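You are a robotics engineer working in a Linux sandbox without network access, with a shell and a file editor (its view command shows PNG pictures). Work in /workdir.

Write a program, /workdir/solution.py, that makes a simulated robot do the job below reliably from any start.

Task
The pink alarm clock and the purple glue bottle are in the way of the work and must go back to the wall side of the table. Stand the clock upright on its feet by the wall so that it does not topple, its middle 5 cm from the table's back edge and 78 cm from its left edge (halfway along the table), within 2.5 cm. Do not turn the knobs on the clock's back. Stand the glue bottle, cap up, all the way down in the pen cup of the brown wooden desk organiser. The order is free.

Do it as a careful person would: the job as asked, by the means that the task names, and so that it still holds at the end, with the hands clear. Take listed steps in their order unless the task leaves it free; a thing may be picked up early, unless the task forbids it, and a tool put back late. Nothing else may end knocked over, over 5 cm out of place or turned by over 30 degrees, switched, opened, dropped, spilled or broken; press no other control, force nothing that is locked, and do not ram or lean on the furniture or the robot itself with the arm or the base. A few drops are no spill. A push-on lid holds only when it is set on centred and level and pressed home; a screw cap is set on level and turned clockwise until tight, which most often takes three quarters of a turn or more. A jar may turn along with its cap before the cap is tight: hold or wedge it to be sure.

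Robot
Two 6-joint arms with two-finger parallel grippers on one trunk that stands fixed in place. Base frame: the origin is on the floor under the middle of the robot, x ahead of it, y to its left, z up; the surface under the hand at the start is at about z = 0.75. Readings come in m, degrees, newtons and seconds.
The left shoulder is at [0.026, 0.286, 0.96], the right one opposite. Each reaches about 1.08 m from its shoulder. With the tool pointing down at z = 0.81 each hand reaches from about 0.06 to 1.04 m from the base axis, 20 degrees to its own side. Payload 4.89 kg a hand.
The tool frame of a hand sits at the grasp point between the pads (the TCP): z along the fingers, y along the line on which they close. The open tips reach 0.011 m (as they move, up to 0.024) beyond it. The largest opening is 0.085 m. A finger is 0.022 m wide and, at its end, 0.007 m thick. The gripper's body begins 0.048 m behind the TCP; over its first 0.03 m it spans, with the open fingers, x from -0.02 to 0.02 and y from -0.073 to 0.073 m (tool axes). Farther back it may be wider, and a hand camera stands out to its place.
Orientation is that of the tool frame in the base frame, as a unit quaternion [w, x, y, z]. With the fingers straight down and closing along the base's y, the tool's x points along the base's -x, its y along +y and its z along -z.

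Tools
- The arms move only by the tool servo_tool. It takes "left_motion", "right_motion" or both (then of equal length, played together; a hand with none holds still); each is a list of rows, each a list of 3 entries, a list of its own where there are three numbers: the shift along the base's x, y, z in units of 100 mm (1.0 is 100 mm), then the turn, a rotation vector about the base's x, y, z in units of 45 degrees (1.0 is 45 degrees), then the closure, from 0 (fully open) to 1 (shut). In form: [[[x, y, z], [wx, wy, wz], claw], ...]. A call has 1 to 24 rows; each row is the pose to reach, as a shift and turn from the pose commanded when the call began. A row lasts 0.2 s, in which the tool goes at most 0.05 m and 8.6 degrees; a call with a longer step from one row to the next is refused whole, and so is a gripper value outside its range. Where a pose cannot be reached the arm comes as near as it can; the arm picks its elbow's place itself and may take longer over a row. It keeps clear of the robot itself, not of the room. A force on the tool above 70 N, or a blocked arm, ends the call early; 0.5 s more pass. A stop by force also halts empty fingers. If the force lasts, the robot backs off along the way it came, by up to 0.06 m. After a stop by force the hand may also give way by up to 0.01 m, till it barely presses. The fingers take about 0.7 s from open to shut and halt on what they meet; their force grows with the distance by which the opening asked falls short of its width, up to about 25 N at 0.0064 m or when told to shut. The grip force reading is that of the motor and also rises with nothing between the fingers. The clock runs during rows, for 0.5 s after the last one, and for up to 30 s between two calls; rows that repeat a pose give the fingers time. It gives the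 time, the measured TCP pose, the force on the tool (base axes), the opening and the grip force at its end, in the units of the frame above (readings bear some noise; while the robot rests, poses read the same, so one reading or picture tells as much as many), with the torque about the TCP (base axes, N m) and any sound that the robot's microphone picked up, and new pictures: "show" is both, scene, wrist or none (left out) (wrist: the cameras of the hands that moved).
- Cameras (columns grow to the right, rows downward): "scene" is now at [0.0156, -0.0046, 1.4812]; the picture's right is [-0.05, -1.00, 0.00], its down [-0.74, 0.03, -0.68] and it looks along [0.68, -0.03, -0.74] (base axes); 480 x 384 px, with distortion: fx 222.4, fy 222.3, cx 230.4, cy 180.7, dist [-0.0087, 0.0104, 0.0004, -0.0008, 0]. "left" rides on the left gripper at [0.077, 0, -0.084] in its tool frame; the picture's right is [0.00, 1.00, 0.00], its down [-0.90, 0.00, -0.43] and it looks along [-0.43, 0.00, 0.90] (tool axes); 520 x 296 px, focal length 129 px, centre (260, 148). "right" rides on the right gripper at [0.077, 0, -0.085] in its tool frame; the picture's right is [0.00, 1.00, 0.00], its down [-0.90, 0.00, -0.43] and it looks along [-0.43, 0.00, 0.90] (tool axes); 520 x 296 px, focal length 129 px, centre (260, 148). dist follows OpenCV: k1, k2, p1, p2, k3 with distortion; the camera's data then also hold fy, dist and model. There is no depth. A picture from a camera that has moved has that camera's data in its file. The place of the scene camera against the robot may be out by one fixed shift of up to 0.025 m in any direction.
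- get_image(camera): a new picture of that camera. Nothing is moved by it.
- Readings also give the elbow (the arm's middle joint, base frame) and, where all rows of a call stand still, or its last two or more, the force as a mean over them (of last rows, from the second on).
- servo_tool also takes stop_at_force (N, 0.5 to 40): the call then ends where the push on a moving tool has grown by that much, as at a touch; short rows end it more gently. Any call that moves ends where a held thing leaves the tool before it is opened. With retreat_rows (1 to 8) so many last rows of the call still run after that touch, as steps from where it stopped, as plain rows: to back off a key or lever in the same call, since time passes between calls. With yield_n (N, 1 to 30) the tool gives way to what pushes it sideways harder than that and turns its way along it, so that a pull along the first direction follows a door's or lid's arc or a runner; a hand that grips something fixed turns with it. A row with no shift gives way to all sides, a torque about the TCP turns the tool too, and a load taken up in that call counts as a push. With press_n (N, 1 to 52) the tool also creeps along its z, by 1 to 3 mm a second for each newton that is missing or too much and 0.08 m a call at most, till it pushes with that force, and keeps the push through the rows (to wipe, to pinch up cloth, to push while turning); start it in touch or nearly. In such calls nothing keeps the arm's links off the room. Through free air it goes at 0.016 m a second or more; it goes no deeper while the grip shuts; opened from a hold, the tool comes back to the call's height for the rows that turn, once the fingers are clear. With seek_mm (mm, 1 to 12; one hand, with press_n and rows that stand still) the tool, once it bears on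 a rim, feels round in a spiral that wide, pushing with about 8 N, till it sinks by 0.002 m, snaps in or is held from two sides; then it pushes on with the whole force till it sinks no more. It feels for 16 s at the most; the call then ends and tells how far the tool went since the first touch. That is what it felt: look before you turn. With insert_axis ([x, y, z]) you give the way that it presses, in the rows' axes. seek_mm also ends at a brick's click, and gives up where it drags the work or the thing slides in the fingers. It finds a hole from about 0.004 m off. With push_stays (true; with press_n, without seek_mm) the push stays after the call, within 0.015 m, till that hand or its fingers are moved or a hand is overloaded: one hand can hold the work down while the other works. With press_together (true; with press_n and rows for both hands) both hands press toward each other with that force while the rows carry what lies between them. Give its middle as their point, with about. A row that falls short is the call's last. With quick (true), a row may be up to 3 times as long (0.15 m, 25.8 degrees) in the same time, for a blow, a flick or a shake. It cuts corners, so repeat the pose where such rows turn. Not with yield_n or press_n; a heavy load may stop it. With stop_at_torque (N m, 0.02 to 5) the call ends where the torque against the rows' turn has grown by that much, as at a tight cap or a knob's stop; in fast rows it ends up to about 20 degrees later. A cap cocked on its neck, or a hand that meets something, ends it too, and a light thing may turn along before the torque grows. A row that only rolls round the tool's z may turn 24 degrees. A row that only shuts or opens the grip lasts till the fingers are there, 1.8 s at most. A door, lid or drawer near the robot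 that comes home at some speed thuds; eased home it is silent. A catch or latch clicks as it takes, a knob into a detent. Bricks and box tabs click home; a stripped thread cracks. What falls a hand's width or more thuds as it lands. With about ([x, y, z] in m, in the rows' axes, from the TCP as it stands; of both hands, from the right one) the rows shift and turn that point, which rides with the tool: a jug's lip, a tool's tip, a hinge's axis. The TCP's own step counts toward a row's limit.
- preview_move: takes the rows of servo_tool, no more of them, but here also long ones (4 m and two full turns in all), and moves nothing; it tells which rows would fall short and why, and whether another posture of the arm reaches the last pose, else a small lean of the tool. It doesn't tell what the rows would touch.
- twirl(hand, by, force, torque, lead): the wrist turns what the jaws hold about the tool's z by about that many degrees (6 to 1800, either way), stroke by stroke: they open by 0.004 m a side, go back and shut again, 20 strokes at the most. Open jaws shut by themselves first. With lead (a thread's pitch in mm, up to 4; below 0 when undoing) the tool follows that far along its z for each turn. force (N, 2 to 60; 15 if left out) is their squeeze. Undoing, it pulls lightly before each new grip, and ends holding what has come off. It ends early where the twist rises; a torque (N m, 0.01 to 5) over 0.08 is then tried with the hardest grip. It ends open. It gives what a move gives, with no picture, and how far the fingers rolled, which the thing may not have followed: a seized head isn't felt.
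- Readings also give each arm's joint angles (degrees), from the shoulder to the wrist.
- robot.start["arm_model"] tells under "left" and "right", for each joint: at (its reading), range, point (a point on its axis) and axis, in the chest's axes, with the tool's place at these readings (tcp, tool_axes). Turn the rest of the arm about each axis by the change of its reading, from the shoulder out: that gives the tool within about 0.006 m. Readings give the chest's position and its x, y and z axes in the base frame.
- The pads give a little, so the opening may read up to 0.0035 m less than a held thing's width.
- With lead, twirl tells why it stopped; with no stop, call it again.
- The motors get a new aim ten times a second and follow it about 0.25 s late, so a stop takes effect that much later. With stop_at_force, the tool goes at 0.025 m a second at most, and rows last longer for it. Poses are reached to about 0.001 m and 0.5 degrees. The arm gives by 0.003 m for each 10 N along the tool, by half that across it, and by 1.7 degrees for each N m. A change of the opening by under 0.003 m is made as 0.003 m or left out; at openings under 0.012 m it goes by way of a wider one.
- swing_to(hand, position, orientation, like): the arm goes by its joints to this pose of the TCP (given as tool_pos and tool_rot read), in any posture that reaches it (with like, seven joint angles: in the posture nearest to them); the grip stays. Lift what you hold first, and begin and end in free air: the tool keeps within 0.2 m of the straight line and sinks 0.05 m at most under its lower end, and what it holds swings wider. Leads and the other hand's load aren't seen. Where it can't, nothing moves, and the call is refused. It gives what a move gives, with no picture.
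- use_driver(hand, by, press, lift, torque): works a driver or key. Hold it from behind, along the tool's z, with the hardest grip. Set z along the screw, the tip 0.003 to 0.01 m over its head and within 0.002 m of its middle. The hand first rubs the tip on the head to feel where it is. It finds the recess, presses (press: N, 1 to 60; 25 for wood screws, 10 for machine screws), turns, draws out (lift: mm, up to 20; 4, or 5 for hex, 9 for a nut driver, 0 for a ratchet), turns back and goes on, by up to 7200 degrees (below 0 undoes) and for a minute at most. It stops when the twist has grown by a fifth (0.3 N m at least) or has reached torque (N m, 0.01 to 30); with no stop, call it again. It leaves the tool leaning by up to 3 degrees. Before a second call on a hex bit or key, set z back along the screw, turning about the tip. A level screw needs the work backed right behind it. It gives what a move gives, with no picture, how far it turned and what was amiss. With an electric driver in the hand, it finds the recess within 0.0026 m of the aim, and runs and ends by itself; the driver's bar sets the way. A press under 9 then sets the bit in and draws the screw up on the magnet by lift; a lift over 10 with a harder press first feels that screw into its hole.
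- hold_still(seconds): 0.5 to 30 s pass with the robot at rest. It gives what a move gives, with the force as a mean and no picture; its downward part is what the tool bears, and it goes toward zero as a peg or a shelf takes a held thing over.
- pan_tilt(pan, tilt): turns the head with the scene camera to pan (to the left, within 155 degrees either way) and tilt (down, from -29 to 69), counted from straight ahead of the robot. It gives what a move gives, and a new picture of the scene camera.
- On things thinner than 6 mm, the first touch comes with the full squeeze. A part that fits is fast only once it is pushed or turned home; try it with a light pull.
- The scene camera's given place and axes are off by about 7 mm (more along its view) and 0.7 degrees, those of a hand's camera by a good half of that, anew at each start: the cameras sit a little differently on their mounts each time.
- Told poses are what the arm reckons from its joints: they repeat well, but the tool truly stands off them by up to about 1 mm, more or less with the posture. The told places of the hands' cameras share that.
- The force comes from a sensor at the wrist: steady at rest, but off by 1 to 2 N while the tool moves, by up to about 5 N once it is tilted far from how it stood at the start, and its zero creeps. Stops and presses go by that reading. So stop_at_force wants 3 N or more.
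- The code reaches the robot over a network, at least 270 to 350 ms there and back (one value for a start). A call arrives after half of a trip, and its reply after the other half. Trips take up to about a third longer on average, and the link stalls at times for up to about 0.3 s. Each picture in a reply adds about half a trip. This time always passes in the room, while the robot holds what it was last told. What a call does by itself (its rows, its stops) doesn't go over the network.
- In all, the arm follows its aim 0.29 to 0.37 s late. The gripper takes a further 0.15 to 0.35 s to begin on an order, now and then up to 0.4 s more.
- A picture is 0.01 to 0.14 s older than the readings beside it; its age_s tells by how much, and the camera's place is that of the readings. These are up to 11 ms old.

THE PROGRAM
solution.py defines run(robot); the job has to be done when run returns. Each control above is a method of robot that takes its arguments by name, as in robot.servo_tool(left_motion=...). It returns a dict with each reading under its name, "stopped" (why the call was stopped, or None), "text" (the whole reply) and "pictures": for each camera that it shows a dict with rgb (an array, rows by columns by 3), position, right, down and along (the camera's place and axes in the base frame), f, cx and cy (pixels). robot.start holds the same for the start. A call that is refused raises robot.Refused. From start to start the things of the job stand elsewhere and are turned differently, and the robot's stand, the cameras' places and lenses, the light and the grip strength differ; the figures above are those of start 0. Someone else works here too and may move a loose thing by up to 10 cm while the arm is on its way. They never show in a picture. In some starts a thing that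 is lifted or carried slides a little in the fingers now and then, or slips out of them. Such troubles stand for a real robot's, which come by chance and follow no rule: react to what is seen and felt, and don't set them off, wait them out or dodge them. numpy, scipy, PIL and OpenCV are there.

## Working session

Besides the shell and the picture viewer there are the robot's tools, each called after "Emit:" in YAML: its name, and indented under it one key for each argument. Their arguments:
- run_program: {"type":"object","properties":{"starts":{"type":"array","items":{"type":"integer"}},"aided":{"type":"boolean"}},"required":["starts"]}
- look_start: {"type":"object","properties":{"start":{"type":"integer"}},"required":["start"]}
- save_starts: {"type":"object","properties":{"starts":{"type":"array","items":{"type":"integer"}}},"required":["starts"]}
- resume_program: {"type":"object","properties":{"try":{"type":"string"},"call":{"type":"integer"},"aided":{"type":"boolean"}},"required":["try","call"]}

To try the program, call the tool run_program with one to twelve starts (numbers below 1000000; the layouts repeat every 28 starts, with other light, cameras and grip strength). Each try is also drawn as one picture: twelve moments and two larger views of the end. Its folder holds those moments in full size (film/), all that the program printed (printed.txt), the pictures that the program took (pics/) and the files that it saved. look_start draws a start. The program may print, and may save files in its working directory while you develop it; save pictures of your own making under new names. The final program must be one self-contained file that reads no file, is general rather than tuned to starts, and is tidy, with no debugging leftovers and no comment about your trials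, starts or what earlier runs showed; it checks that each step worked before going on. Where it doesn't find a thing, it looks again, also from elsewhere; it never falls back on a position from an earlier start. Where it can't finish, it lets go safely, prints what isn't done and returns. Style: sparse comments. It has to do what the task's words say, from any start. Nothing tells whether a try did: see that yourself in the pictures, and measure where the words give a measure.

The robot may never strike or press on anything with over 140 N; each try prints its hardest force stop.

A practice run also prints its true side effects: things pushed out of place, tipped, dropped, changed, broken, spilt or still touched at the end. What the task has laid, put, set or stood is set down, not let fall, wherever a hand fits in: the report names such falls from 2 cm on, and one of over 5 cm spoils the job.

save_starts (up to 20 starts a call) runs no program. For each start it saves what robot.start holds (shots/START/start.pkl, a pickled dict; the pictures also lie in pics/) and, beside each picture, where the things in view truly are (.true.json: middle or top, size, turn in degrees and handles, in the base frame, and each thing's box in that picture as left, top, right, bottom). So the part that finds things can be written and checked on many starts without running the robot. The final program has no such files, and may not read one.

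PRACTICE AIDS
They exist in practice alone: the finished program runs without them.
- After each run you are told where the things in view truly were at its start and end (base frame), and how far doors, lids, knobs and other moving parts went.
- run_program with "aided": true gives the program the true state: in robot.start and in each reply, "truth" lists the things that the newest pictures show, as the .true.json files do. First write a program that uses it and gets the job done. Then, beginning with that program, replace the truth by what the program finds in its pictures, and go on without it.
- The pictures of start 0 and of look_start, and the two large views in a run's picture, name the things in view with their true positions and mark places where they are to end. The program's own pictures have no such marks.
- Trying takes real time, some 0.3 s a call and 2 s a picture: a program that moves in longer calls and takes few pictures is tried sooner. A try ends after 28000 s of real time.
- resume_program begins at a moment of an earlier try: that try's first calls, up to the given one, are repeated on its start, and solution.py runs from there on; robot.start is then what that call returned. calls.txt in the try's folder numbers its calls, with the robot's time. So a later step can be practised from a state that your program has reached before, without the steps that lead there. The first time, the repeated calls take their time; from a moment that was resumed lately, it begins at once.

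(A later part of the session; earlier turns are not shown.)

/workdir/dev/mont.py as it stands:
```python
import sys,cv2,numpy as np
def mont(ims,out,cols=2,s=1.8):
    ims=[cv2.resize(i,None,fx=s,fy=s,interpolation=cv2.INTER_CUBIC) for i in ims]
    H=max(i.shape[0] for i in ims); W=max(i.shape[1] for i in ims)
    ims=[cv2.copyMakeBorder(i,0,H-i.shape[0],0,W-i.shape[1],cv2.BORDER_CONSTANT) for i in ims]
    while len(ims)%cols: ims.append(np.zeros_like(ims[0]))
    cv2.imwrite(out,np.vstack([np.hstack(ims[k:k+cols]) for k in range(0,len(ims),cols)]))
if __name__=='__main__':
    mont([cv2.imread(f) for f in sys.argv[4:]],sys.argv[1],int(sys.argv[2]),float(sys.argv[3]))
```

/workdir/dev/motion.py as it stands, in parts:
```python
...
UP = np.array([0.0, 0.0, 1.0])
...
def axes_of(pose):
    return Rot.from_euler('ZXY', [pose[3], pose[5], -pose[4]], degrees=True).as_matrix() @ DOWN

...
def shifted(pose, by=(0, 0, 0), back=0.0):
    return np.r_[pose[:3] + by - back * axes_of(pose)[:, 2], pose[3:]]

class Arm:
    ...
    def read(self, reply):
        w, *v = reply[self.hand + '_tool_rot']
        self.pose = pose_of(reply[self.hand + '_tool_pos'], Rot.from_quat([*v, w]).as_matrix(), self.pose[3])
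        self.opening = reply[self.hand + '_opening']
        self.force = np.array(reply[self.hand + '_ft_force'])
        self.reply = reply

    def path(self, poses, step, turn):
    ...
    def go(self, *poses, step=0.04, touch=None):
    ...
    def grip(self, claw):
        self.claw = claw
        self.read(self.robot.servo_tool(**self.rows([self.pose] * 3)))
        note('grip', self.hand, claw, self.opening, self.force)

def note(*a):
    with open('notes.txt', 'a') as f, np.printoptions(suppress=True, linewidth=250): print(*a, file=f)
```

```bash
cd /workdir; cat > dev/sh.py <<'E'
import sys,re
for l in open(sys.argv[1]):
    l=re.sub(r'\s+',' ',l.strip()).replace('[ ','[').replace(' ]',']').replace('None []','').replace('. ',' ').replace('0.','.')
    if re.search(sys.argv[2],l): print(l[:int(sys.argv[3]) if len(sys.argv)>3 else 210])
E
for s in 11 14; do echo == $s; python3 dev/sh.py runs/009_start$s/notes.txt 'TROUBLE|plan|preview|stopped|lost' 170; done; for s in 13 17 5; do echo == $s; python3 dev/sh.py runs/009_start$s/notes.txt . 190| sed -n '/c_shut/,/c_back/p' | head -20; done
```

```text
== 11
plan right 38.749757630311116 45
go right 28.1 [.272 .015 1.003 38.681 44.748 .116] [0 .001 -.034] [1.6 2.3 .3] .0 stopped in row 5 (right hand): the held thing left the tool; the commanded pose is now t
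TROUBLE it slipped out of the fingers
b_lost [([.46, -.091, .821], -9.0, 0), ([.28, .018, .819], -171.0, 0)]
plan right 38.43494882292201 45
go right 68.4 [.275 .014 .976 38.643 44.939 .208] [0 -0 -.061] [1.1 2.2 .5] .0 stopped in row 4 (right hand): the held thing left the tool; the commanded pose is now the 
TROUBLE it slipped out of the fingers
b_lost [([.46, -.091, .821], -9.0, 0), ([.28, .019, .818], -171.0, 0)]
plan right 38.3827668887949 45
go right 124.9 [.962 -.128 .897 0 44.773 .] [0 -0 .03] [1.6 1.8 -.4] .0289 stopped in row 9 (right hand): the force on the tool changed by as much as was asked; the comma
plan left 50
go left 166.2 [.945 .128 .814 .152 5.055 .055] [0 -0 .01] [.9 2 1.3] .081 stopped in row 6 (left hand): the force on the tool changed by as much as was asked; the command
== 14
preview right [.23 .23 1.02 48.34 45 .] right hand would fall short: row 2, 3, 4, 5 (row 2: the arm would meet the other arm; short by .033 m and 2.0 degrees; another pos
preview right [.22 .25 1.02 28.34 45 .] right hand would fall short: row 2, 3, 4, 5 (row 2: the arm would meet the other arm; short by .062 m and 3.0 degrees; another pos
preview right [.25 .22 1.02 68.34 45 .] right hand would fall short: row 3, 4, 5 (row 3: the arm would meet the other arm; short by .091 m and .0 degrees; another posture
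preview left [.21 .28 1.02 -9.88 45 .] left hand would fall short: row 1, 2, 3, 4, 5, 6 (row 1: the arm would meet the robot's body; short by .145 m and 1.0 degrees; no c
preview left [.22 .3 1.02 -29.88 45 .] left hand would fall short: row 2, 3, 4, 5, 6, 7 (row 2: the arm would meet the robot's body; short by .158 m and 15.0 degrees; no 
preview left [.21 .27 1.02 1.12 45 .] left hand would fall short: row 2, 3, 4, 5, 6 (row 2: the arm would meet the robot's body; short by .066 m and .0 degrees; no clear 
preview right [.24 .24 1.03 48.34 35 .] right hand would fall short: row 2, 3, 4, 5 (row 2: the arm would meet the other arm; short by .029 m and 2.0 degrees; another pos
preview right [.23 .25 1.03 28.34 35 .] right hand would fall short: row 1, 2, 3, 4 (row 1: the arm would meet the other arm; short by .046 m and 2.0 degrees; another pos
preview right [.25 .23 1.03 68.34 35 .] right hand would fall short: row 3, 4, 5 (row 3: the arm would meet the other arm; short by .094 m and .0 degrees; another posture
preview left [.22 .28 1.03 -9.88 35 .] left hand would fall short: row 1, 2, 3, 4, 5, 6 (row 1: the arm would meet the robot's body; short by .088 m and 5.0 degrees; no c
preview left [.23 .3 1.03 -29.88 35 .] left hand would fall short: row 1, 2, 3, 4, 5, 6 (row 1: the arm would meet the robot's body; short by .109 m and 9.0 degrees; no c
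preview left [.22 .27 1.03 1.12 35 .] left hand would fall short: row 2, 3, 4, 5, 6 (row 2: the arm would meet the robot's body; short by .031 m and .0 degrees; no clear 
plan left 1.119053871367093 35
TROUBLE the arm fell short
b_lost [([.46, -.091, .821], -9.0, 0), ([.268, .275, .818], -103.0, 0)]
preview left [.24 .38 .97 -40 10 .] left hand would fall short: row 2 (row 2: the arm would meet the robot's body; short by .029 m and 12.0 degrees; no clear posture reac
preview right [.23 .23 1.02 48.34 45 .] right hand would fall short: row 2, 3, 4, 5 (row 2: the arm would meet the other arm; short by .033 m and 2.0 degrees; another pos
preview right [.22 .25 1.02 28.34 45 .] right hand would fall short: row 2, 3, 4, 5 (row 2: the arm would meet the other arm; short by .062 m and 3.0 degrees; another pos
preview right [.25 .22 1.02 68.34 45 .] right hand would fall short: row 3, 4, 5 (row 3: the arm would meet the other arm; short by .091 m and .0 degrees; another posture
preview left [.21 .28 1.02 -9.88 45 .] left hand would fall short: row 1, 2, 3, 4, 5, 6 (row 1: the arm would meet the robot's body; short by .145 m and 1.0 degrees; no c
preview left [.22 .3 1.02 -29.88 45 .] left hand would fall short: row 2, 3, 4, 5, 6, 7 (row 2: the arm would meet the robot's body; short by .158 m and 15.0 degrees; no 
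preview left [.21 .27 1.02 1.12 45 .] left hand would fall short: row 2, 3, 4, 5, 6 (row 2: the arm would meet the robot's body; short by .065 m and .0 degrees; no clear 
preview right [.24 .24 1.03 48.34 35 .] right hand would fall short: row 2, 3, 4, 5 (row 2: the arm would meet the other arm; short by .029 m and 2.0 degrees; another pos
preview right [.23 .25 1.03 28.34 35 .] right hand would fall short: row 1, 2, 3, 4 (row 1: the arm would meet the other arm; short by .046 m and 2.0 degrees; another pos
preview right [.25 .23 1.03 68.34 35 .] right hand would fall short: row 3, 4, 5 (row 3: the arm would meet the other arm; short by .095 m and .0 degrees; another posture
preview left [.22 .28 1.03 -9.88 35 .] left hand would fall short: row 1, 2, 3, 4, 5, 6 (row 1: the arm can't take that pose from this posture; short by .085 m and 5.0 de
preview left [.23 .3 1.03 -29.88 35 .] left hand would fall short: row 1, 2, 3, 4, 5, 6 (row 1: the arm would meet the robot's body; short by .109 m and 9.0 degrees; no c
preview left [.22 .27 1.03 1.12 35 .] left hand would fall short: row 2, 3, 4, 5, 6 (row 2: the arm would meet the robot's body; short by .031 m and .0 degrees; no clear 
plan left 1.119053871367093 35
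TROUBLE the arm fell short
b_lost [([.46, -.091, .821], -9.0, 0), ([.268, .275, .818], -103.0, 0)]
preview left [.24 .38 .97 -40 10 .] left hand would fall short: row 1 (row 1: the arm would meet the robot's body; short by .031 m and 12.0 degrees; no clear posture reac
preview right [.23 .23 1.02 48.34 45 .] right hand would fall short: row 2, 3, 4, 5 (row 2: the arm would meet the other arm; short by .033 m and 2.0 degrees; another pos
preview right [.22 .25 1.02 28.34 45 .] right hand would fall short: row 2, 3, 4, 5 (row 2: the arm would meet the other arm; short by .062 m and 3.0 degrees; another pos
preview right [.25 .22 1.02 68.34 45 .] right hand would fall short: row 3, 4, 5 (row 3: the arm would meet the other arm; short by .091 m and .0 degrees; another posture
preview left [.21 .28 1.02 -9.88 45 .] left hand would fall short: row 1, 2, 3, 4, 5, 6 (row 1: the arm would meet the robot's body; short by .145 m and 1.0 degrees; no c
preview left [.22 .3 1.02 -29.88 45 .] left hand would fall short: row 2, 3, 4, 5, 6, 7 (row 2: the arm would meet the robot's body; short by .158 m and 15.0 degrees; no 
preview left [.21 .27 1.02 1.12 45 .] left hand would fall short: row 2, 3, 4, 5, 6 (row 2: the arm would meet the robot's body; short by .065 m and .0 degrees; no clear 
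preview right [.24 .24 1.03 48.34 35 .] right hand would fall short: row 2, 3, 4, 5 (row 2: the arm would meet the other arm; short by .029 m and 2.0 degrees; another pos
preview right [.23 .25 1.03 28.34 35 .] right hand would fall short: row 1, 2, 3, 4 (row 1: the arm would meet the other arm; short by .046 m and 2.0 degrees; another pos
preview right [.25 .23 1.03 68.34 35 .] right hand would fall short: row 3, 4, 5 (row 3: the arm would meet the other arm; short by .094 m and .0 degrees; another posture
preview left [.22 .28 1.03 -9.88 35 .] left hand would fall short: row 1, 2, 3, 4, 5, 6 (row 1: the arm can't take that pose from this posture; short by .085 m and 5.0 de
preview left [.23 .3 1.03 -29.88 35 .] left hand would fall short: row 1, 2, 3, 4, 5, 6 (row 1: the arm would meet the robot's body; short by .109 m and 9.0 degrees; no c
preview left [.22 .27 1.03 1.12 35 .] left hand would fall short: row 2, 3, 4, 5, 6 (row 2: the arm would meet the robot's body; short by .031 m and .0 degrees; no clear 
plan left 1.119053871367093 35
TROUBLE the arm fell short
b_lost [([.46, -.091, .821], -9.0, 0), ([.268, .275, .818], -103.0, 0)]
preview left [.24 .38 .97 -40 10 .] left hand would fall short: row 1 (row 1: the arm would meet the robot's body; short by .031 m and 12.0 degrees; no clear posture reac
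plan left 50
go left 128.7 [.945 .128 .83 .097 5.159 .208] [0 -0 .026] [-1.2 -2.5 1.2] .0808 stopped in row 3 (left hand): the force on the tool changed by as much as was asked; the c
== 13
c_shut [([.46, -.042, .821], -9.0, 0), ([.966, -.079, .822], -147.0, 0)]
go left 76.4 [.452 -.04 .924 -.152 49.798 -.056] [.001 .001 -.] [-1.6 1.6 1.1] .082 
c_lift [([.471, -.041, .905], -88.0, 2), ([.966, -.079, .822], -147.0, 0)]
go left 8.6 [.915 .178 .924 -.104 5.055 .048] [.001 -0 -.] [-1.7 1.5 1.5] .082 
c_above [([.935, .177, .905], -88.0, 2), ([.966, -.079, .822], -147.0, 0)]
go left 86.2 [.944 .178 .84 -.104 5.055 .048] [-0 0 .006] [-1.6 1.4 1.6] .0808 stopped in row 11 (left hand): the force on the tool changed by as much as was asked; the commanded pose now li
c_down [([.965, .177, .822], -87.0, 0), ([.966, -.079, .822], -147.0, 0)]
grip left 0 .0852 [-1.7 1.5 3.2]
c_open [([.964, .178, .821], -87.0, 0), ([.966, -.079, .822], -147.0, 0)]
go left 91.7 [.89 .178 .886 -.152 5.055 -.055] [-.001 -0 .001] [-1.6 1.7 3.2] .0852 
c_back [([.964, .178, .821], -87.0, 0), ([.966, -.079, .822], -147.0, 0)]
== 17
c_shut [([.461, -.041, .821], -9.0, 0), ([.97, -.078, .822], 104.0, 0)]
go left 77.1 [.451 -.041 .924 0 49.902 .] [0 0 .] [0 .1 .7] .064 stopped in row 4 (left hand): the held thing left the tool; the commanded pose is now the measured one []
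TROUBLE it slipped out of the fingers
c_lost [([.608, .001, .78], -49.0, 105), ([.97, -.078, .822], 104.0, 0)]
grip left 0 .0853 [0 0 .6]
go left 85.4 [.619 .551 1.1 -.353 1.213 -.084] [-.001 .001 -.] [-.3 -.1 .4] .0853 
scene_alarm clock [([.608, .001, .78], -49.0, 105), ([.97, -.078, .822], 104.0, 0)]
go left 9.2 [.608 0 1 .084 -9.984 .353] [0 -.001 -.] [0 .4 -.1] .0853 
survey_alarm clock [([.608, .001, .78], -49.0, 105), ([.97, -.078, .822], 104.0, 0)]
go left 93.9 [.578 .102 .97 -39.795 9.947 -.182] [0 .001 -.] [0 -.1 -.1] .0853 
survey_alarm clock [([.608, .001, .78], -49.0, 105), ([.97, -.078, .822], 104.0, 0)]
go left 98.2 [.578 -.1 .971 4.169 9.879 .297] [-0 -.001 .001] [0 .5 -.4] .0853 
survey_alarm clock [([.608, .001, .78], -49.0, 105), ([.97, -.078, .822], 104.0, 0)]
go left 103.7 [.621 .551 1.1 -.259 1.099 -.322] [.001 .001 .] [.4 .1 .] .0853 
end [([.608, .001, .78], -49.0, 105), ([.97, -.078, .822], 104.0, 0)]
== 5
c_shut [([.46, -.09, .821], -9.0, 0), ([.968, -.128, .822], 135.0, 0)]
go left 72.8 [.451 -.091 .924 -.049 5.158 -.104] [0 -0 .] [-.9 1.1 -1.8] .0807 
c_lift [([.46, -.091, .931], -9.0, 0), ([.968, -.128, .822], 135.0, 0)]
go left 76.9 [.915 .129 .924 -.048 5.055 -.104] [0 .001 -.] [-.6 .8 -2.2] .0807 
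c_above [([.924, .129, .931], -9.0, 0), ([.968, -.128, .822], 135.0, 0)]
go left 82.5 [.945 .128 .834 .104 5.055 -.048] [0 -0 .] [-.5 .8 -1.] .0807 
c_low [([.953, .129, .839], -9.0, 4), ([.968, -.128, .822], 135.0, 0)]
go left 85.0 [.944 .128 .818 .048 49.951 .104] [0 -0 .014] [.7 .3 .7] .0807 stopped in row 6 (left hand): the force on the tool changed by as much as was asked; the commanded pose now lies o
c_down [([.953, .129, .823], -9.0, 4), ([.968, -.128, .822], 135.0, 0)]
grip left 0 .0853 [0 0 .3]
c_open [([.95, .126, .821], -9.0, 0), ([.968, -.128, .822], 135.0, 0)]
go left 9.4 [.89 .127 .863 .048 5.055 .104] [-0 0 .] [-.1 1.3 -.3] .0853 
c_back [([.949, .126, .821], -91.0, 0), ([.968, -.128, .822], 135.0, 0)]
```

```bash
cd /workdir; cat > dev/show.py <<'E'
import pickle,sys,numpy as np
sys.path[:0]=['dev','.']
from mont import mont
ims=[]
for a in sys.argv[3:]:
    r,tags=a.split(':'); L=pickle.load(open(f'runs/{r}/log.pkl','rb'))
    for t in tags.split(','):
        ims+=[np.ascontiguousarray(l['pic']['rgb'][:,:,::-1]) for i,l in enumerate(L) if l['tag']==t or str(i)==t]
mont(ims,'/tmp/a.png',int(sys.argv[1]),float(sys.argv[2]))
E
python3 dev/show.py 3 1.15 009_start13:c_shut,c_lift,c_down 009_start14:c_lift,c_down,c_back "009_start17:survey_alarm clock"; grep -n "" runs/009_start17/calls.txt | sed -n '38,50p'; sed -i "s/.replace('0.','.')//" dev/sh.py;  python3 dev/sh.py runs/009_start14/notes.txt 'c_(shut|lift|above|low|down|open)' 100
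```

```text
38:38 65.2 s servo_tool
39:39 65.5 s get_image
40:40 68.1 s servo_tool
41:41 68.4 s get_image
42:42 71.6 s servo_tool
43:43 71.9 s get_image
44:44 74.8 s servo_tool
45:45 75.1 s get_image
46:46 77.1 s servo_tool
47:47 77.5 s get_image
48:48 80.4 s servo_tool
49:49 85.4 s servo_tool
50:50 85.8 s get_image
c_shut [([0.46, -0.092, 0.821], -90.0, 0), ([0.268, 0.275, 0.818], -103.0, 0)]
c_lift [([0.459, -0.092, 0.931], -90.0, 0), ([0.268, 0.275, 0.818], -103.0, 0)]
c_above [([0.923, 0.127, 0.929], -91.0, 4), ([0.268, 0.275, 0.818], -103.0, 0)]
c_low [([0.952, 0.127, 0.839], -90.0, 4), ([0.268, 0.275, 0.818], -103.0, 0)]
c_down [([0.953, 0.127, 0.835], -90.0, 4), ([0.268, 0.275, 0.818], -103.0, 0)]
c_open [([0.962, 0.122, 0.826], -106.0, 20), ([0.268, 0.275, 0.818], -103.0, 0)]
```

View /tmp/a.png

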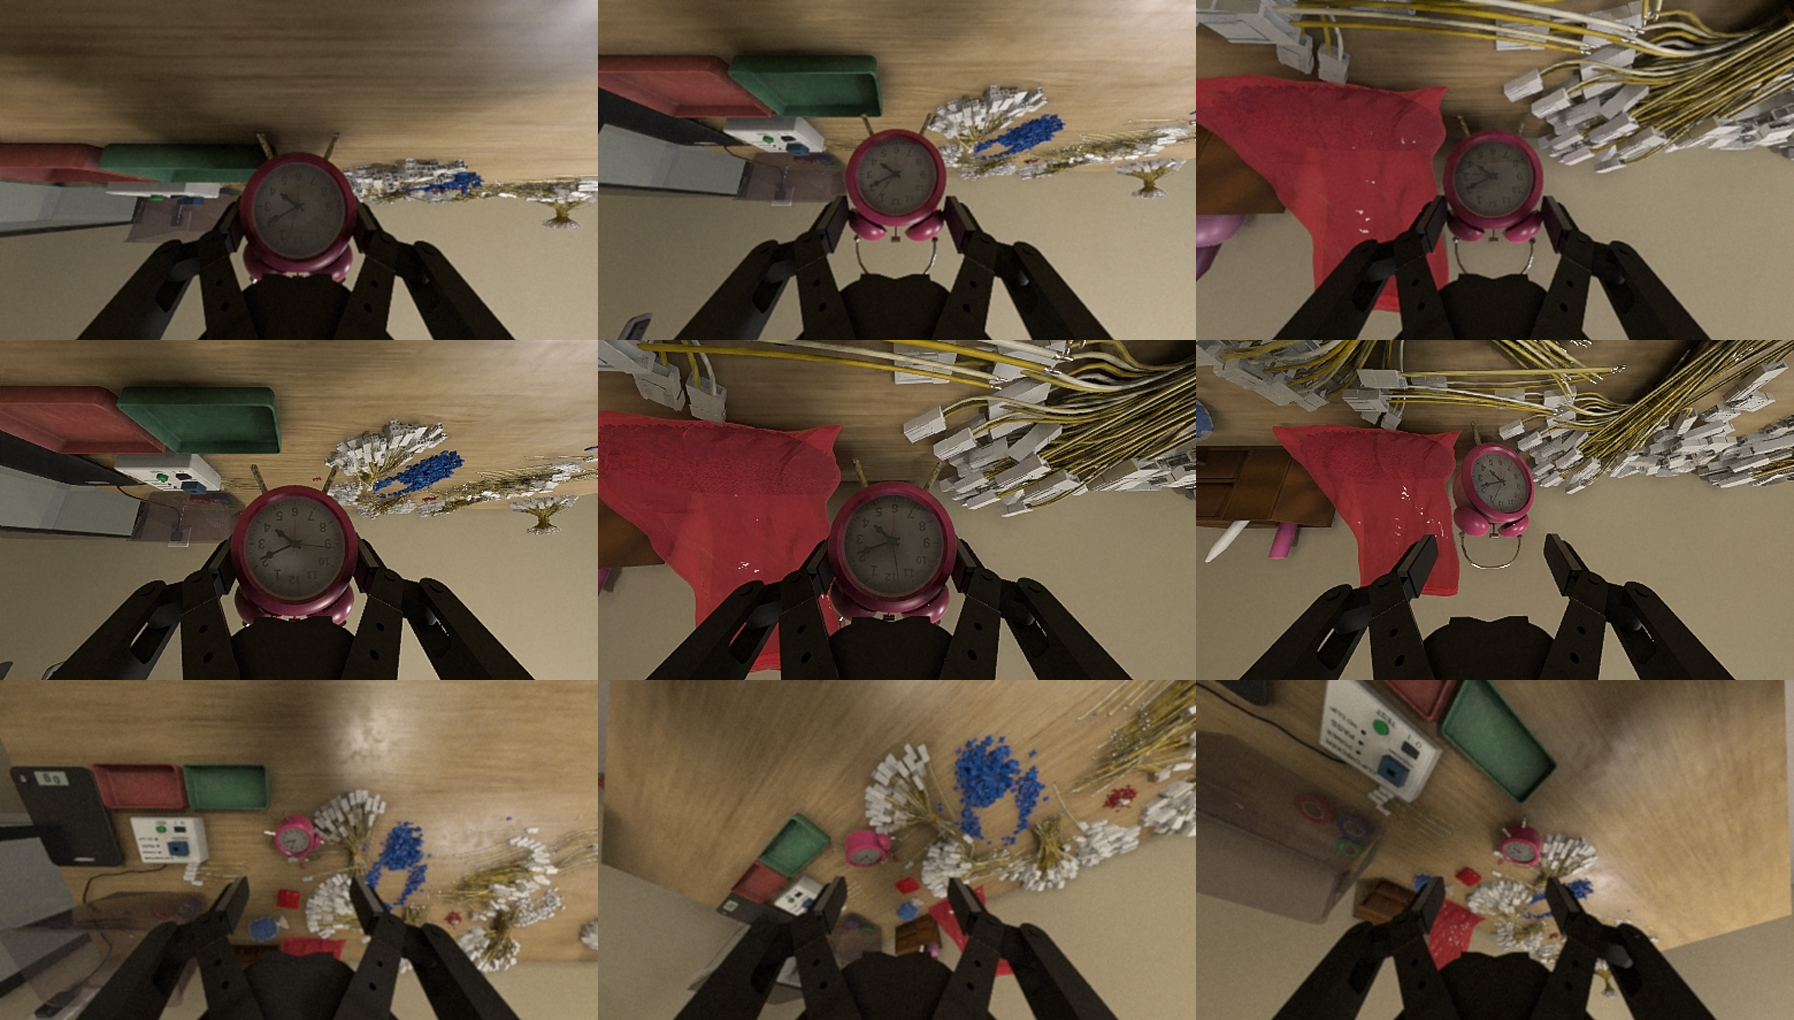

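```bash
cd /workdir; cp solution.py dev/collect.py; cat > dev/slip.py <<'E'
exec(open('/workdir/dev/motion.py').read())
def run(robot):
    a = Arm(robot, 'left')
    def look(tag):
        r = robot.get_image(camera='left')
        note('   ', tag, [(t['centre'], t['yaw'], t['tilt']) for t in r['truth'] if t['name'] == 'alarm clock'])
    g = np.r_[0.46 + DX, -0.041, 0.811 + DZ, 0, PITCH, 0]
    try:
        a.go(shifted(g, UP * 0.01, 0.06)); a.go(shifted(g, UP * 0.01), g, step=0.008); a.grip(1 - OPEN / 0.085); look('shut')
        note(a.reply['left_gripper_force'])
        a.go(shifted(g, UP * 0.11), step=0.03); look('lift')
        a.go(np.r_[0.915, 0.178, 0.924, g[3:]]); look('above')
    except Trouble as e:
        look('lost'); robot.hold_still(seconds=1); look('lost')
E
(echo "DX,DZ,PITCH,OPEN=-0.009,0.003,50,0.077"; cat dev/slip.py) > solution.py
```

```text
(no output)
```

Emit:
resume_program:
  try: "009_start17"
  call: 40
  aided: true

```text
start 17: the program ran to its end; ended at 80 s after 8 calls; force stops 0; side effects: alarm clock tipped; alarm clock was dropped, not set down; the machine was left at fault (alarm h alarm clock); alarm clock was let fall 8 cm into its place; picture: runs/010_start17/film.png
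truly, at the start (base frame, m): alarm clock middle [0.46, -0.041, 0.821], turned -90.0 degrees; work table middle [0.599, 0.17, 0.375], turned -90.0 degrees; glue bottle middle [0.431, 0.284, 0.818], turned 139.0 degrees; organiser pen cup top [0.966, -0.084, 0.754], turned -90.0 degrees; glue bottle cap middle [0.431, 0.284, 0.88], turned 139.0 degrees; checker power switch middle [0.588, -0.247, 0.791], turned to -12.0 degrees (shut -12.0, open 12.0); checker test key middle [0.588, -0.285, 0.794], slid to -0.0 (shut 0.0, open 0.003); flexible wire lead middle [0.678, -0.262, 0.754], turned -178.0 degrees; flexible wire lead middle [0.691, -0.268, 0.754], turned 179.0 degrees; clip checker middle [0.615, -0.285, 0.778], turned -90.0 degrees; flexible wire lead middle [0.73, -0.262, 0.754], turned 173.0 degrees; flexible wire lead middle [0.704, -0.274, 0.754], turned 177.0 degrees; flexible wire lead middle [0.717, -0.28, 0.754], turned 175.0 degrees; insulating tape roll middle [0.8, -0.29, 0.763], turned -90.0 degrees; retainer clip middle [0.589, 0.269, 0.771], turned 23.0 degrees; retainer clip middle [0.594, 0.253, 0.767], turned -91.0 degrees
truly, at the end (base frame, m): alarm clock middle [0.534, -0.038, 0.777], turned -94.0 degrees; work table middle [0.599, 0.17, 0.375], turned -90.0 degrees; glue bottle middle [0.97, -0.078, 0.822], turned 104.0 degrees; organiser pen cup top [0.966, -0.084, 0.754], turned -90.0 degrees; flexible wire lead middle [0.575, 0.06, 0.783], turned 122.0 degrees; pass tray middle [0.5, -0.167, 0.763], turned -92.0 degrees; flexible wire lead middle [0.601, 0.06, 0.775], turned 135.0 degrees; banded lead hank middle [0.611, 0.092, 0.769], turned -90.0 degrees; checker power switch middle [0.588, -0.247, 0.791], turned to -12.0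 degrees (shut -12.0, open 12.0); flexible wire lead middle [0.541, 0.186, 0.754], turned 80.0 degrees; checker test key middle [0.588, -0.285, 0.794], slid to -0.0 (shut 0.0, open 0.003); clip checker middle [0.615, -0.285, 0.778], turned -90.0 degrees; rework tray middle [0.502, -0.335, 0.763], turned -92.0 degrees; parts scale middle [0.575, -0.509, 0.759], turned -90.0 degrees; flexible wire lead middle [0.678, -0.262, 0.754], turned -178.0 degrees; parts scale tare button middle [0.489, -0.564, 0.769], slid to -0.0 (shut 0.0, open 0.002)
truly, parts that move: checker power switch turns from -12 (shut) to 12 (open) degrees: -12 at the start, -12 to -12 on the way, -12 at the end; checker test key slides from 0 (shut) to 3 (open) mm: -0 at the start, -0 to -0 on the way, -0 at the end; clock alarm knob turns from 0 (shut) to 360 (open) degrees: -0 at the start, -0 to -0 on the way, -0 at the end; organiser upper drawer slides from 0 (shut) to 42 (open) mm: 0 at the start, 0 to 0.4 on the way, 0.4 at the end; organiser lower drawer slides from 0 (shut) to 42 (open) mm: 0 at the start, 0 to 0 on the way, 0 at the end; parts scale tare button slides from 0 (shut) to 2 (open) mm: -0 at the start, -0 to -0 on the way, -0 at the end
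```

```bash
cd /workdir; python3 dev/sh.py $(ls -d runs/* | tail -1)/notes.txt . 150
```

```text
go left 69.2 [0.404 -0.041 0.862 -0.347 50.16 -0.47] [-0.001 0 -0.] [0.3 0.5 1.9] 0.0853 
go left 72.2 [0.451 -0.041 0.813 0.201 50.159 0.159] [0 0 -0.001] [-0.5 0.2 1.4] 0.0853 
grip left 0.09411764705882364 0.0812 [-0.1 -0.3 2.7]
shut [([0.461, -0.04, 0.821], -90.0, 0)]
11.0
go left 76.6 [0.45 -0.041 0.924 0.097 50.311 0.207] [-0.001 -0 -0.] [-0.3 0.2 1.2] 0.0775 stopped in row 4 (left hand): the held thing left the tool; 
lost [([0.534, -0.038, 0.777], -94.0, 90)]
lost [([0.534, -0.038, 0.777], -94.0, 90)]
```

```bash
cd /workdir; cat > dev/slip.py <<'E'
exec(open('/workdir/dev/motion.py').read())
def run(robot):
    a = Arm(robot, 'left')
    T = {}
    def look(tag):
        r = robot.get_image(camera='left')
        T.update([t for t in r['truth'] if t['name'] == 'alarm clock'][0])
        note('   ', tag, T['centre'], T['yaw'], T['tilt'])
    look('first')
    for drop in (None, 0.03, 0.05, 0.08, 0.11):
        if T['tilt'] > 10: break
        yaw = T['yaw'] + 90; r = np.radians(yaw)
        g = np.r_[T['centre'][0] + DX * np.cos(r), T['centre'][1] + DX * np.sin(r), 0.811 + DZ, yaw, PITCH, 0]
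        try:
            a.go(shifted(g, UP * 0.0, 0.06)); a.go(g, step=0.008); a.grip(1 - OPEN / 0.085); look('shut')
            a.go(shifted(g, UP * (drop or 0.11)), step=0.03); look('lift')
            if not drop:
                a.go(shifted(g, [0.0, 0.15, 0.11]), shifted(g, [0.0, -0.05, 0.11]), shifted(g, [0.0, 0, 0.11])); look('carried')
                a.go(shifted(g, UP * -0.003), touch=4)
            a.grip(0); robot.hold_still(seconds=1); look('let go')
        except Trouble as e:
            look('lost'); robot.hold_still(seconds=1); look('lost'); a.grip(0)
        a.go(shifted(a.pose, back=0.06))
E
(echo "DX,DZ,PITCH,OPEN=-0.005,0.038,15,0.075"; cat dev/slip.py) > solution.py
```

```text
(no output)
```

Emit:
resume_program:
  try: "009_start17"
  call: 38
  aided: true

```text
start 17: the program ran to its end; ended at 83 s after 11 calls; force stops 0; side effects: alarm clock tipped; lead stray was pushed out of place; alarm clock was dropped, not set down; the machine was left at fault (alarm h alarm clock); alarm clock was let fall 9 cm into its place; picture: runs/011_start17/film.png
truly, at the start (base frame, m): alarm clock middle [0.46, -0.041, 0.821], turned -90.0 degrees; work table middle [0.599, 0.17, 0.375], turned -90.0 degrees; glue bottle middle [0.431, 0.284, 0.818], turned 139.0 degrees; organiser pen cup top [0.966, -0.084, 0.754], turned -90.0 degrees; glue bottle cap middle [0.431, 0.284, 0.88], turned 139.0 degrees; checker power switch middle [0.588, -0.247, 0.791], turned to -12.0 degrees (shut -12.0, open 12.0); checker test key middle [0.588, -0.285, 0.794], slid to -0.0 (shut 0.0, open 0.003); flexible wire lead middle [0.678, -0.262, 0.754], turned -178.0 degrees; flexible wire lead middle [0.691, -0.268, 0.754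], turned 179.0 degrees; clip checker middle [0.615, -0.285, 0.778], turned -90.0 degrees; flexible wire lead middle [0.73, -0.262, 0.754], turned 173.0 degrees; flexible wire lead middle [0.704, -0.274, 0.754], turned 177.0 degrees; flexible wire lead middle [0.717, -0.28, 0.754], turned 175.0 degrees; insulating tape roll middle [0.8, -0.29, 0.763], turned -90.0 degrees; retainer clip middle [0.589, 0.269, 0.771], turned 23.0 degrees; retainer clip middle [0.594, 0.253, 0.767], turned -91.0 degrees
truly, at the end (base frame, m): alarm clock middle [0.493, 0.068, 0.784], turned 12.0 degrees; work table middle [0.599, 0.17, 0.375], turned -90.0 degrees; glue bottle middle [0.97, -0.078, 0.822], turned 104.0 degrees; organiser pen cup top [0.966, -0.084, 0.754], turned -90.0 degrees; flexible wire lead middle [0.577, 0.042, 0.778], turned -61.0 degrees; pass tray middle [0.503, -0.147, 0.763], turned -90.0 degrees; flexible wire lead middle [0.602, 0.06, 0.774], turned 130.0 degrees; banded lead hank middle [0.615, 0.099, 0.769], turned -93.0 degrees; checker power switch middle [0.588, -0.247, 0.791], turned to -12.0 degrees (shut -12.0, open 12.0); parts scale middle [0.575, -0.509, 0.759], turned -90.0 degrees; flexible wire lead middle [0.541, 0.186, 0.754], turned 80.0 degrees; parts scale tare button middle [0.489, -0.564, 0.769], slid to -0.0 (shut 0.0, open 0.002); checker test key middle [0.588, -0.285, 0.794], slid to -0.0 (shut 0.0, open 0.003); checker cord middle [0.802, -0.505, 0.76]; clip checker middle [0.615, -0.285, 0.778], turned -90.0 degrees; smoky storage box middle [0.835, -0.365, 0.825], turned -90.0 degrees
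truly, parts that move: checker power switch turns from -12 (shut) to 12 (open) degrees: -12 at the start, -12 to -12 on the way, -12 at the end; checker test key slides from 0 (shut) to 3 (open) mm: -0 at the start, -0 to -0 on the way, -0 at the end; clock alarm knob turns from 0 (shut) to 360 (open) degrees: -0 at the start, -0 to -0 on the way, -0 at the end; organiser upper drawer slides from 0 (shut) to 42 (open) mm: 0 at the start, 0 to 0.4 on the way, 0.4 at the end; organiser lower drawer slides from 0 (shut) to 42 (open) mm: 0 at the start, 0 to 0 on the way, 0 at the end; parts scale tare button slides from 0 (shut) to 2 (open) mm: -0 at the start, -0 to -0 on the way, -0 at the end
```

```bash
cd /workdir; python3 dev/sh.py $(ls -d runs/* | tail -1)/notes.txt '^(grip|[a-fh-z])|stopped' 150
```

```text
first [0.46, -0.041, 0.821] -90.0 0
grip left 0.11764705882352955 0.0828 [-0.6 0.6 3.2]
shut [0.46, -0.042, 0.821] -90.0 0
go left 76.1 [0.455 -0.04 0.958 -0.084 14.705 0.242] [0 0.001 -0.001] [-0.3 0.3 -0.3] 0.0748 stopped in row 4 (left hand): the held thing left the too
lost [0.493, 0.068, 0.784] 12.0 84
lost [0.493, 0.068, 0.784] 12.0 84
grip left 0 0.0848 [-0.2 0.1 -0.7]
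```

```bash
cd /workdir; sed -i 's/for drop in (None, 0.03, 0.05, 0.08, 0.11)/for drop in DROPS/' dev/slip.py; (echo "DX,DZ,PITCH,OPEN=-0.009,0.003,50,0.077; DROPS=(0.02,0.03,0.04,0.05,0.06,0.08,0.1)"; cat dev/slip.py) > solution.py; sed -n 36,42p runs/009_start9/calls.txt
```

```text
36 59.2 s servo_tool
37 59.6 s preview_move
38 64.5 s servo_tool
39 64.9 s get_image
40 66.6 s servo_tool
41 67.0 s get_image
42 70.2 s servo_tool
```

Emit:
resume_program:
  try: "009_start9"
  call: 38
  aided: true

```text
start 9: the program ran to its end; ended at 154 s after 61 calls; force stops 0; side effects: alarm clock tipped; alarm clock was dropped, not set down; alarm clock was let fall 12 cm into its place; picture: runs/012_start9/film.png
truly, at the start (base frame, m): alarm clock middle [0.46, -0.091, 0.821], turned -90.0 degrees; work table middle [0.599, 0.12, 0.375], turned -90.0 degrees; glue bottle middle [0.365, 0.145, 0.818], turned 1.0 degrees; organiser pen cup top [0.966, -0.134, 0.754], turned -90.0 degrees; checker power switch middle [0.588, -0.297, 0.791], turned to -12.0 degrees (shut -12.0, open 12.0); checker test key middle [0.588, -0.335, 0.794], slid to -0.0 (shut 0.0, open 0.003); alarm switch middle [0.482, -0.086, 0.831], slid to 0.0 (shut 0.0, open 0.009); clip checker middle [0.615, -0.335, 0.778], turned -90.0 degrees; pass tray middle [0.503, -0.197, 0.763], turned -90.0 degrees; clock alarm knob middle [0.483, -0.075, 0.813], turned to -0.0 degrees (shut 0.0, open 360.0); flexible wire lead middle [0.678, -0.312, 0.754], turned -178.0 degrees; rework tray middle [0.503, -0.377, 0.763], turned -90.0 degrees; flexible wire lead middle [0.691, -0.318, 0.754], turned 179.0 degrees; flexible wire lead middle [0.612, 0.462, 0.754], turned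 26.0 degrees; stiff wire lead middle [0.74, 0.382, 0.769], turned -173.0 degrees; glue bottle cap middle [0.365, 0.145, 0.88], turned 1.0 degrees
truly, at the end (base frame, m): alarm clock middle [0.228, -0.019, 0.776], turned -131.0 degrees; work table middle [0.599, 0.12, 0.375], turned -90.0 degrees; glue bottle middle [0.967, -0.128, 0.822], turned -30.0 degrees; organiser pen cup top [0.966, -0.134, 0.754], turned -90.0 degrees; pass tray middle [0.503, -0.197, 0.763], turned -90.0 degrees; flexible wire lead middle [0.575, 0.01, 0.783], turned 122.0 degrees; parts scale middle [0.575, -0.559, 0.759], turned -90.0 degrees; checker test key middle [0.588, -0.335, 0.794], slid to -0.0 (shut 0.0, open 0.003); banded lead hank middle [0.611, 0.042, 0.769], turned -90.0 degrees; flexible wire lead middle [0.601, 0.01, 0.775], turned 135.0 degrees; clip checker middle [0.615, -0.335, 0.778], turned -90.0 degrees; flexible wire lead middle [0.541, 0.136, 0.754], turned 80.0 degrees; checker power switch middle [0.588, -0.297, 0.791], turned to -12.0 degrees (shut -12.0, open 12.0); parts scale tare button middle [0.489, -0.614, 0.769], slid to -0.0 (shut 0.0, open 0.002); smoky storage box middle [0.835, -0.415, 0.825], turned -90.0 degrees; rework tray middle [0.503, -0.377, 0.763], turned -90.0 degrees
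truly, parts that move: checker power switch turns from -12 (shut) to 12 (open) degrees: -12 at the start, -12 to -12 on the way, -12 at the end; checker test key slides from 0 (shut) to 3 (open) mm: -0 at the start, -0 to -0 on the way, -0 at the end; alarm switch slides from 0 (shut) to 9 (open) mm: 0 at the start, 0 to 0 on the way, 0 at the end; clock alarm knob turns from 0 (shut) to 360 (open) degrees: -0 at the start, -0 to -0 on the way, -0 at the end; organiser upper drawer slides from 0 (shut) to 42 (open) mm: 0 at the start, 0 to 0.2 on the way, 0.2 at the end; organiser lower drawer slides from 0 (shut) to 42 (open) mm: 0 at the start, 0 to 0 on the way, 0 at the end; parts scale tare button slides from 0 (shut) to 2 (open) mm: -0 at the start, -0 to -0 on the way, -0 at the end
```

```bash
cd /workdir; python3 dev/sh.py $(ls -d runs/* | tail -1)/notes.txt '^([a-fh-z])|stopped' 150
```

```text
first [0.46, -0.091, 0.821] -90.0 0
shut [0.46, -0.091, 0.821] -90.0 0
lift [0.462, -0.091, 0.841] -90.0 0
let go [0.44, -0.094, 0.821] -97.0 0
shut [0.439, -0.095, 0.821] -99.0 0
lift [0.439, -0.095, 0.851] -99.0 0
let go [0.42, -0.088, 0.821] -74.0 0
shut [0.42, -0.088, 0.821] -74.0 0
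lift [0.42, -0.088, 0.861] -73.0 0
let go [0.402, -0.096, 0.821] -87.0 0
shut [0.402, -0.096, 0.821] -86.0 0
lift [0.403, -0.096, 0.871] -86.0 1
let go [0.372, -0.111, 0.821] -120.0 0
shut [0.372, -0.112, 0.821] -120.0 0
lift [0.373, -0.113, 0.882] -120.0 0
let go [0.324, -0.091, 0.821] -127.0 0
shut [0.325, -0.092, 0.821] -127.0 0
lift [0.324, -0.092, 0.902] -127.0 0
let go [0.228, -0.019, 0.776] -131.0 90
```

```bash
cd /workdir; cat > dev/drift.py <<'E'
import pickle,sys,glob,numpy as np
exec(open('dev/motion.py').read())
for f in sorted(glob.glob(sys.argv[1]+'/log.pkl')):
    L=pickle.load(open(f,'rb')); out=[]
    for l in L:
        n={'b':'glue bottle','c':'alarm clock'}.get(l['tag'][0])
        if l['tag'][1]!='_' or n not in l['truth'] or l['tag'][2:] not in('shut','lift','cuplook','above','mouth','low','down'): continue
        t=l['truth'][n]; R=axes_of(l['pose']); d=R.T@(t['centre']-l['pose'][:3])
        if l['tag'][2:]=='shut': d0=d; out.append('|')
        else:
            e=R@(d-d0)*1000
            if np.abs(e).max()>1.6 or t['tilt']>1: out.append(f"{l['tag']} {e.round().astype(int)} t{t['tilt']}")
    print(f[5:-8],*out)
E
python3 dev/drift.py 'runs/009*'; python3 - <<'E'
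import pickle,glob,numpy as np
for f in sorted(glob.glob('/workdir/runs/007*/log.pkl')):
    L=pickle.load(open(f,'rb')); out=[]
    for i,l in enumerate(L):
        for t in l[2]['truth']:
            if t['name'] in('alarm clock','glue bottle'):
                A=np.array([l[1]['right'],l[1]['down'],l[1]['along']]); d=A@(np.array(t['centre'])-l[1]['position'])
                if np.linalg.norm(d)<0.135 and t['centre'][2]>0.83: out.append(f"{t['name'][0]}{i}:{(d*1000).round().astype(int)}t{t['tilt']}".replace(' ',','))
    print(f[14:-8],*[o for k,o in enumerate(out) if k==0 or k==len(out)-1 or o[0]!=out[k-1][0] or o[0]!=out[k+1][0]])
E
```

```text
009_start10 | | c_above [ 0 -2  0] t0 c_low [-1 -2  0] t0 c_down [-1 -2 -1] t0
009_start11 | | | b_cuplook [-1  0 -2] t1 b_above [-1  0 -2] t1 b_mouth [ 0  0 -2] t1 |
009_start12 | |
009_start13 | b_cuplook [-2 -2 -3] t2 b_above [-1 -2 -3] t2 b_mouth [-2 -2 -3] t2 b_down [-2 -2 -3] t2 | c_lift [ 10   0 -24] t2 c_above [ 10   0 -25] t2 c_down [ 11  -1 -24] t0
009_start14 | c_above [-1  0 -2] t4 c_low [-1  0 -2] t4 c_down [ 0  0 -2] t4
009_start15 | |
009_start16 | |
009_start17 | |
009_start5 | | c_low [ 0  1 -2] t4 c_down [ 0  1 -2] t4
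009_start9 | |
007_start0 g6:[,-1,-16,133]t0 g12:[,,0,-17,134]t0 a20:[,,0,,41,117]t1 a25:[,,0,,41,118]t0
007_start1 g5:[,-1,-16,133]t0 g12:[,-1,-17,133]t1 a20:[,,0,,42,117]t0 a24:[,,1,,42,117]t0
007_start2 g5:[,,0,-17,133]t0 g12:[,,0,-17,134]t0 a20:[,,1,,42,117]t1 a25:[,,1,,42,117]t1
007_start3 a21:[,,0,,42,117]t0 a25:[,,1,,40,116]t3
007_start5
007_start6 g5:[,,0,-16,133]t0 a21:[,,0,,42,117]t1 a26:[,-1,,42,117]t0
007_start7 g5:[,,0,-16,132]t0 g12:[,-1,-17,133]t0 a20:[,-1,,43,119]t1 a25:[,,0,,42,119]t0
007_start8
```

```bash
cd /workdir; cat > dev/slip.py <<'E'
exec(open('/workdir/dev/motion.py').read())
def run(robot):
    a = Arm(robot, 'left')
    T = {}
    def look(tag):
        r = robot.get_image(camera='left')
        T.update([t for t in r['truth'] if t['name'] == 'alarm clock'][0])
        note('   ', tag, T['centre'], T['yaw'], T['tilt'], a.opening, a.reply['left_gripper_force'])
    look('first')
    for attempt in range(2):
        if T['tilt'] > 10: break
        yaw = T['yaw'] + 90; r = np.radians(yaw)
        g = np.r_[T['centre'][0] + DX * np.cos(r), T['centre'][1] + DX * np.sin(r), 0.811 + DZ, yaw, PITCH, 0]
        try:
            a.go(shifted(g, UP * 0.0, 0.06)); a.go(g, step=0.008); look('at'); a.grip(1 - OPEN / 0.085); look('shut')
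            a.go(shifted(g, UP * 0.075), step=0.015); look('lift')
            a.go(shifted(g, [0.0, 0.2, 0.075]), shifted(g, [0.0, -0.0, 0.075])); look('carried')
            a.go(shifted(g, UP * -0.003), touch=4)
            a.grip(0); robot.hold_still(seconds=1); look('let go')
        except Trouble as e:
            look('lost'); robot.hold_still(seconds=1); look('lost'); a.grip(0)
        a.go(shifted(a.pose, back=0.06))
E
(echo "DX,DZ,PITCH,OPEN=0.0,0.0255,50,0.0805"; cat dev/slip.py) > solution.py; sed -n 34,40p runs/009_start13/calls.txt
```

```text
34 55.1 s servo_tool
35 55.6 s get_image
36 59.5 s servo_tool
37 59.8 s preview_move
38 64.1 s servo_tool
39 64.5 s get_image
40 67.1 s servo_tool
```

Emit:
resume_program:
  try: "009_start17"
  call: 38
  aided: true

```text
start 17: the program ran to its end; ended at 114 s after 29 calls; force stops 0; side effects: none; picture: runs/013_start17/film.png
truly, at the start (base frame, m): alarm clock middle [0.46, -0.041, 0.821], turned -90.0 degrees; work table middle [0.599, 0.17, 0.375], turned -90.0 degrees; glue bottle middle [0.431, 0.284, 0.818], turned 139.0 degrees; organiser pen cup top [0.966, -0.084, 0.754], turned -90.0 degrees; glue bottle cap middle [0.431, 0.284, 0.88], turned 139.0 degrees; checker power switch middle [0.588, -0.247, 0.791], turned to -12.0 degrees (shut -12.0, open 12.0); checker test key middle [0.588, -0.285, 0.794], slid to -0.0 (shut 0.0, open 0.003); flexible wire lead middle [0.678, -0.262, 0.754], turned -178.0 degrees; flexible wire lead middle [0.691, -0.268, 0.754], turned 179.0 degrees; clip checker middle [0.615, -0.285, 0.778], turned -90.0 degrees; flexible wire lead middle [0.73, -0.262, 0.754], turned 173.0 degrees; flexible wire lead middle [0.704, -0.274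, 0.754], turned 177.0 degrees; flexible wire lead middle [0.717, -0.28, 0.754], turned 175.0 degrees; insulating tape roll middle [0.8, -0.29, 0.763], turned -90.0 degrees; retainer clip middle [0.589, 0.269, 0.771], turned 23.0 degrees; retainer clip middle [0.594, 0.253, 0.767], turned -91.0 degrees
truly, at the end (base frame, m): alarm clock middle [0.461, -0.038, 0.821], turned -88.0 degrees; work table middle [0.599, 0.17, 0.375], turned -90.0 degrees; glue bottle middle [0.97, -0.078, 0.822], turned 104.0 degrees; organiser pen cup top [0.966, -0.084, 0.754], turned -90.0 degrees; alarm switch middle [0.483, -0.032, 0.831], slid to 0.0 (shut 0.0, open 0.009); clock alarm knob middle [0.484, -0.021, 0.813], turned to -0.0 degrees (shut 0.0, open 360.0); clock time knob middle [0.485, -0.053, 0.813], turned to -0.0 degrees (shut 0.0, open 360.0); pass tray middle [0.503, -0.147, 0.763], turned -90.0 degrees; flexible wire lead middle [0.575, 0.06, 0.783], turned 122.0 degrees; flexible wire lead middle [0.601, 0.06, 0.775], turned 135.0 degrees; banded lead hank middle [0.611, 0.092, 0.769], turned -90.0 degrees; checker power switch middle [0.588, -0.247, 0.791], turned to -12.0 degrees (shut -12.0, open 12.0); flexible wire lead middle [0.541, 0.186, 0.754], turned 80.0 degrees; checker test key middle [0.588, -0.285, 0.794], slid to -0.0 (shut 0.0, open 0.003); rework tray middle [0.503, -0.327, 0.763], turned -90.0 degrees; clip checker middle [0.615, -0.285, 0.778], turned -90.0 degrees
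truly, parts that move: checker power switch turns from -12 (shut) to 12 (open) degrees: -12 at the start, -12 to -12 on the way, -12 at the end; checker test key slides from 0 (shut) to 3 (open) mm: -0 at the start, -0 to -0 on the way, -0 at the end; alarm switch slides from 0 (shut) to 9 (open) mm: 0 at the start, 0 to 0 on the way, 0 at the end; clock alarm knob turns from 0 (shut) to 360 (open) degrees: -0 at the start, -0 to -0 on the way, -0 at the end; clock time knob turns from 0 (shut) to 360 (open) degrees: -0 at the start, -0 to -0 on the way, -0 at the end; parts scale tare button slides from 0 (shut) to 2 (open) mm: -0 at the start, -0 to -0 on the way, -0 at the end
```

```bash
cd /workdir; python3 dev/sh.py $(ls -d runs/* | tail -1)/notes.txt '^([a-fh-z])|stopped' 150
```

```text
first [0.46, -0.041, 0.821] -90.0 0 0.0853 0.0
at [0.46, -0.041, 0.821] -90.0 0 0.0853 0.0
shut [0.46, -0.04, 0.821] -90.0 0 0.0824 4.7
lift [0.461, -0.04, 0.896] -90.0 1 0.0824 4.2
carried [0.46, -0.041, 0.891] -89.0 2 0.0824 4.1
go left 84.7 [0.46 -0.041 0.842 0.049 50.158 0.104] [0.001 0 0.009] [-0.2 0.4 -0.2] 0.0824 stopped in row 2 (left hand): the force on the tool changed
let go [0.46, -0.039, 0.821] -88.0 0 0.0853 0.1
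at [0.46, -0.039, 0.821] -88.0 0 0.0853 0.0
shut [0.46, -0.039, 0.821] -88.0 0 0.0824 4.3
lift [0.46, -0.038, 0.889] -88.0 0 0.0828 4.2
carried [0.46, -0.039, 0.89] -88.0 1 0.0828 3.9
go left 108.2 [0.46 -0.038 0.841 2.258 49.95 -0.04] [0 0.001 0.007] [-0.1 -0.1 -0.8] 0.0824 stopped in row 2 (left hand): the force on the tool change
let go [0.461, -0.038, 0.821] -88.0 0 0.0853 0.0
```

```bash
cd /workdir; (echo "DX,DZ,PITCH,OPEN=0.0,0.0255,50,0.0787"; cat dev/slip.py) > solution.py
```

```text
(no output)
```

Emit:
resume_program:
  try: "009_start17"
  call: 38
  aided: true

```text
start 17: the program ran to its end; ended at 113 s after 29 calls; force stops 0; side effects: none; picture: runs/014_start17/film.png
truly, at the start (base frame, m): alarm clock middle [0.46, -0.041, 0.821], turned -90.0 degrees; work table middle [0.599, 0.17, 0.375], turned -90.0 degrees; glue bottle middle [0.431, 0.284, 0.818], turned 139.0 degrees; organiser pen cup top [0.966, -0.084, 0.754], turned -90.0 degrees; glue bottle cap middle [0.431, 0.284, 0.88], turned 139.0 degrees; checker power switch middle [0.588, -0.247, 0.791], turned to -12.0 degrees (shut -12.0, open 12.0); checker test key middle [0.588, -0.285, 0.794], slid to -0.0 (shut 0.0, open 0.003); flexible wire lead middle [0.678, -0.262, 0.754], turned -178.0 degrees; flexible wire lead middle [0.691, -0.268, 0.754], turned 179.0 degrees; clip checker middle [0.615, -0.285, 0.778], turned -90.0 degrees; flexible wire lead middle [0.73, -0.262, 0.754], turned 173.0 degrees; flexible wire lead middle [0.704, -0.274, 0.754], turned 177.0 degrees; flexible wire lead middle [0.717, -0.28, 0.754], turned 175.0 degrees; insulating tape roll middle [0.8, -0.29, 0.763], turned -90.0 degrees; retainer clip middle [0.589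, 0.269, 0.771], turned 23.0 degrees; retainer clip middle [0.594, 0.253, 0.767], turned -91.0 degrees
truly, at the end (base frame, m): alarm clock middle [0.46, -0.039, 0.821], turned -84.0 degrees; work table middle [0.599, 0.17, 0.375], turned -90.0 degrees; glue bottle middle [0.97, -0.078, 0.822], turned 104.0 degrees; organiser pen cup top [0.966, -0.084, 0.754], turned -90.0 degrees; alarm switch middle [0.481, -0.032, 0.831], slid to 0.0 (shut 0.0, open 0.009); clock alarm knob middle [0.481, -0.021, 0.813], turned to 0.0 degrees (shut 0.0, open 360.0); clock time knob middle [0.484, -0.053, 0.813], turned to 0.0 degrees (shut 0.0, open 360.0); pass tray middle [0.503, -0.147, 0.763], turned -90.0 degrees; flexible wire lead middle [0.575, 0.06, 0.783], turned 122.0 degrees; flexible wire lead middle [0.601, 0.06, 0.775], turned 135.0 degrees; banded lead hank middle [0.611, 0.092, 0.769], turned -90.0 degrees; checker power switch middle [0.588, -0.247, 0.791], turned to -12.0 degrees (shut -12.0, open 12.0); flexible wire lead middle [0.541, 0.186, 0.754], turned 80.0 degrees; checker test key middle [0.588, -0.285, 0.794], slid to -0.0 (shut 0.0, open 0.003); rework tray middle [0.503, -0.327, 0.763], turned -90.0 degrees; clip checker middle [0.615, -0.285, 0.778], turned -90.0 degrees
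truly, parts that move: checker power switch turns from -12 (shut) to 12 (open) degrees: -12 at the start, -12 to -12 on the way, -12 at the end; checker test key slides from 0 (shut) to 3 (open) mm: -0 at the start, -0 to -0 on the way, -0 at the end; alarm switch slides from 0 (shut) to 9 (open) mm: 0 at the start, 0 to 0 on the way, 0 at the end; clock alarm knob turns from 0 (shut) to 360 (open) degrees: -0 at the start, -0 to -0 on the way, 0 at the end; clock time knob turns from 0 (shut) to 360 (open) degrees: -0 at the start, -0 to -0 on the way, 0 at the end; parts scale tare button slides from 0 (shut) to 2 (open) mm: -0 at the start, -0 to -0 on the way, -0 at the end
```

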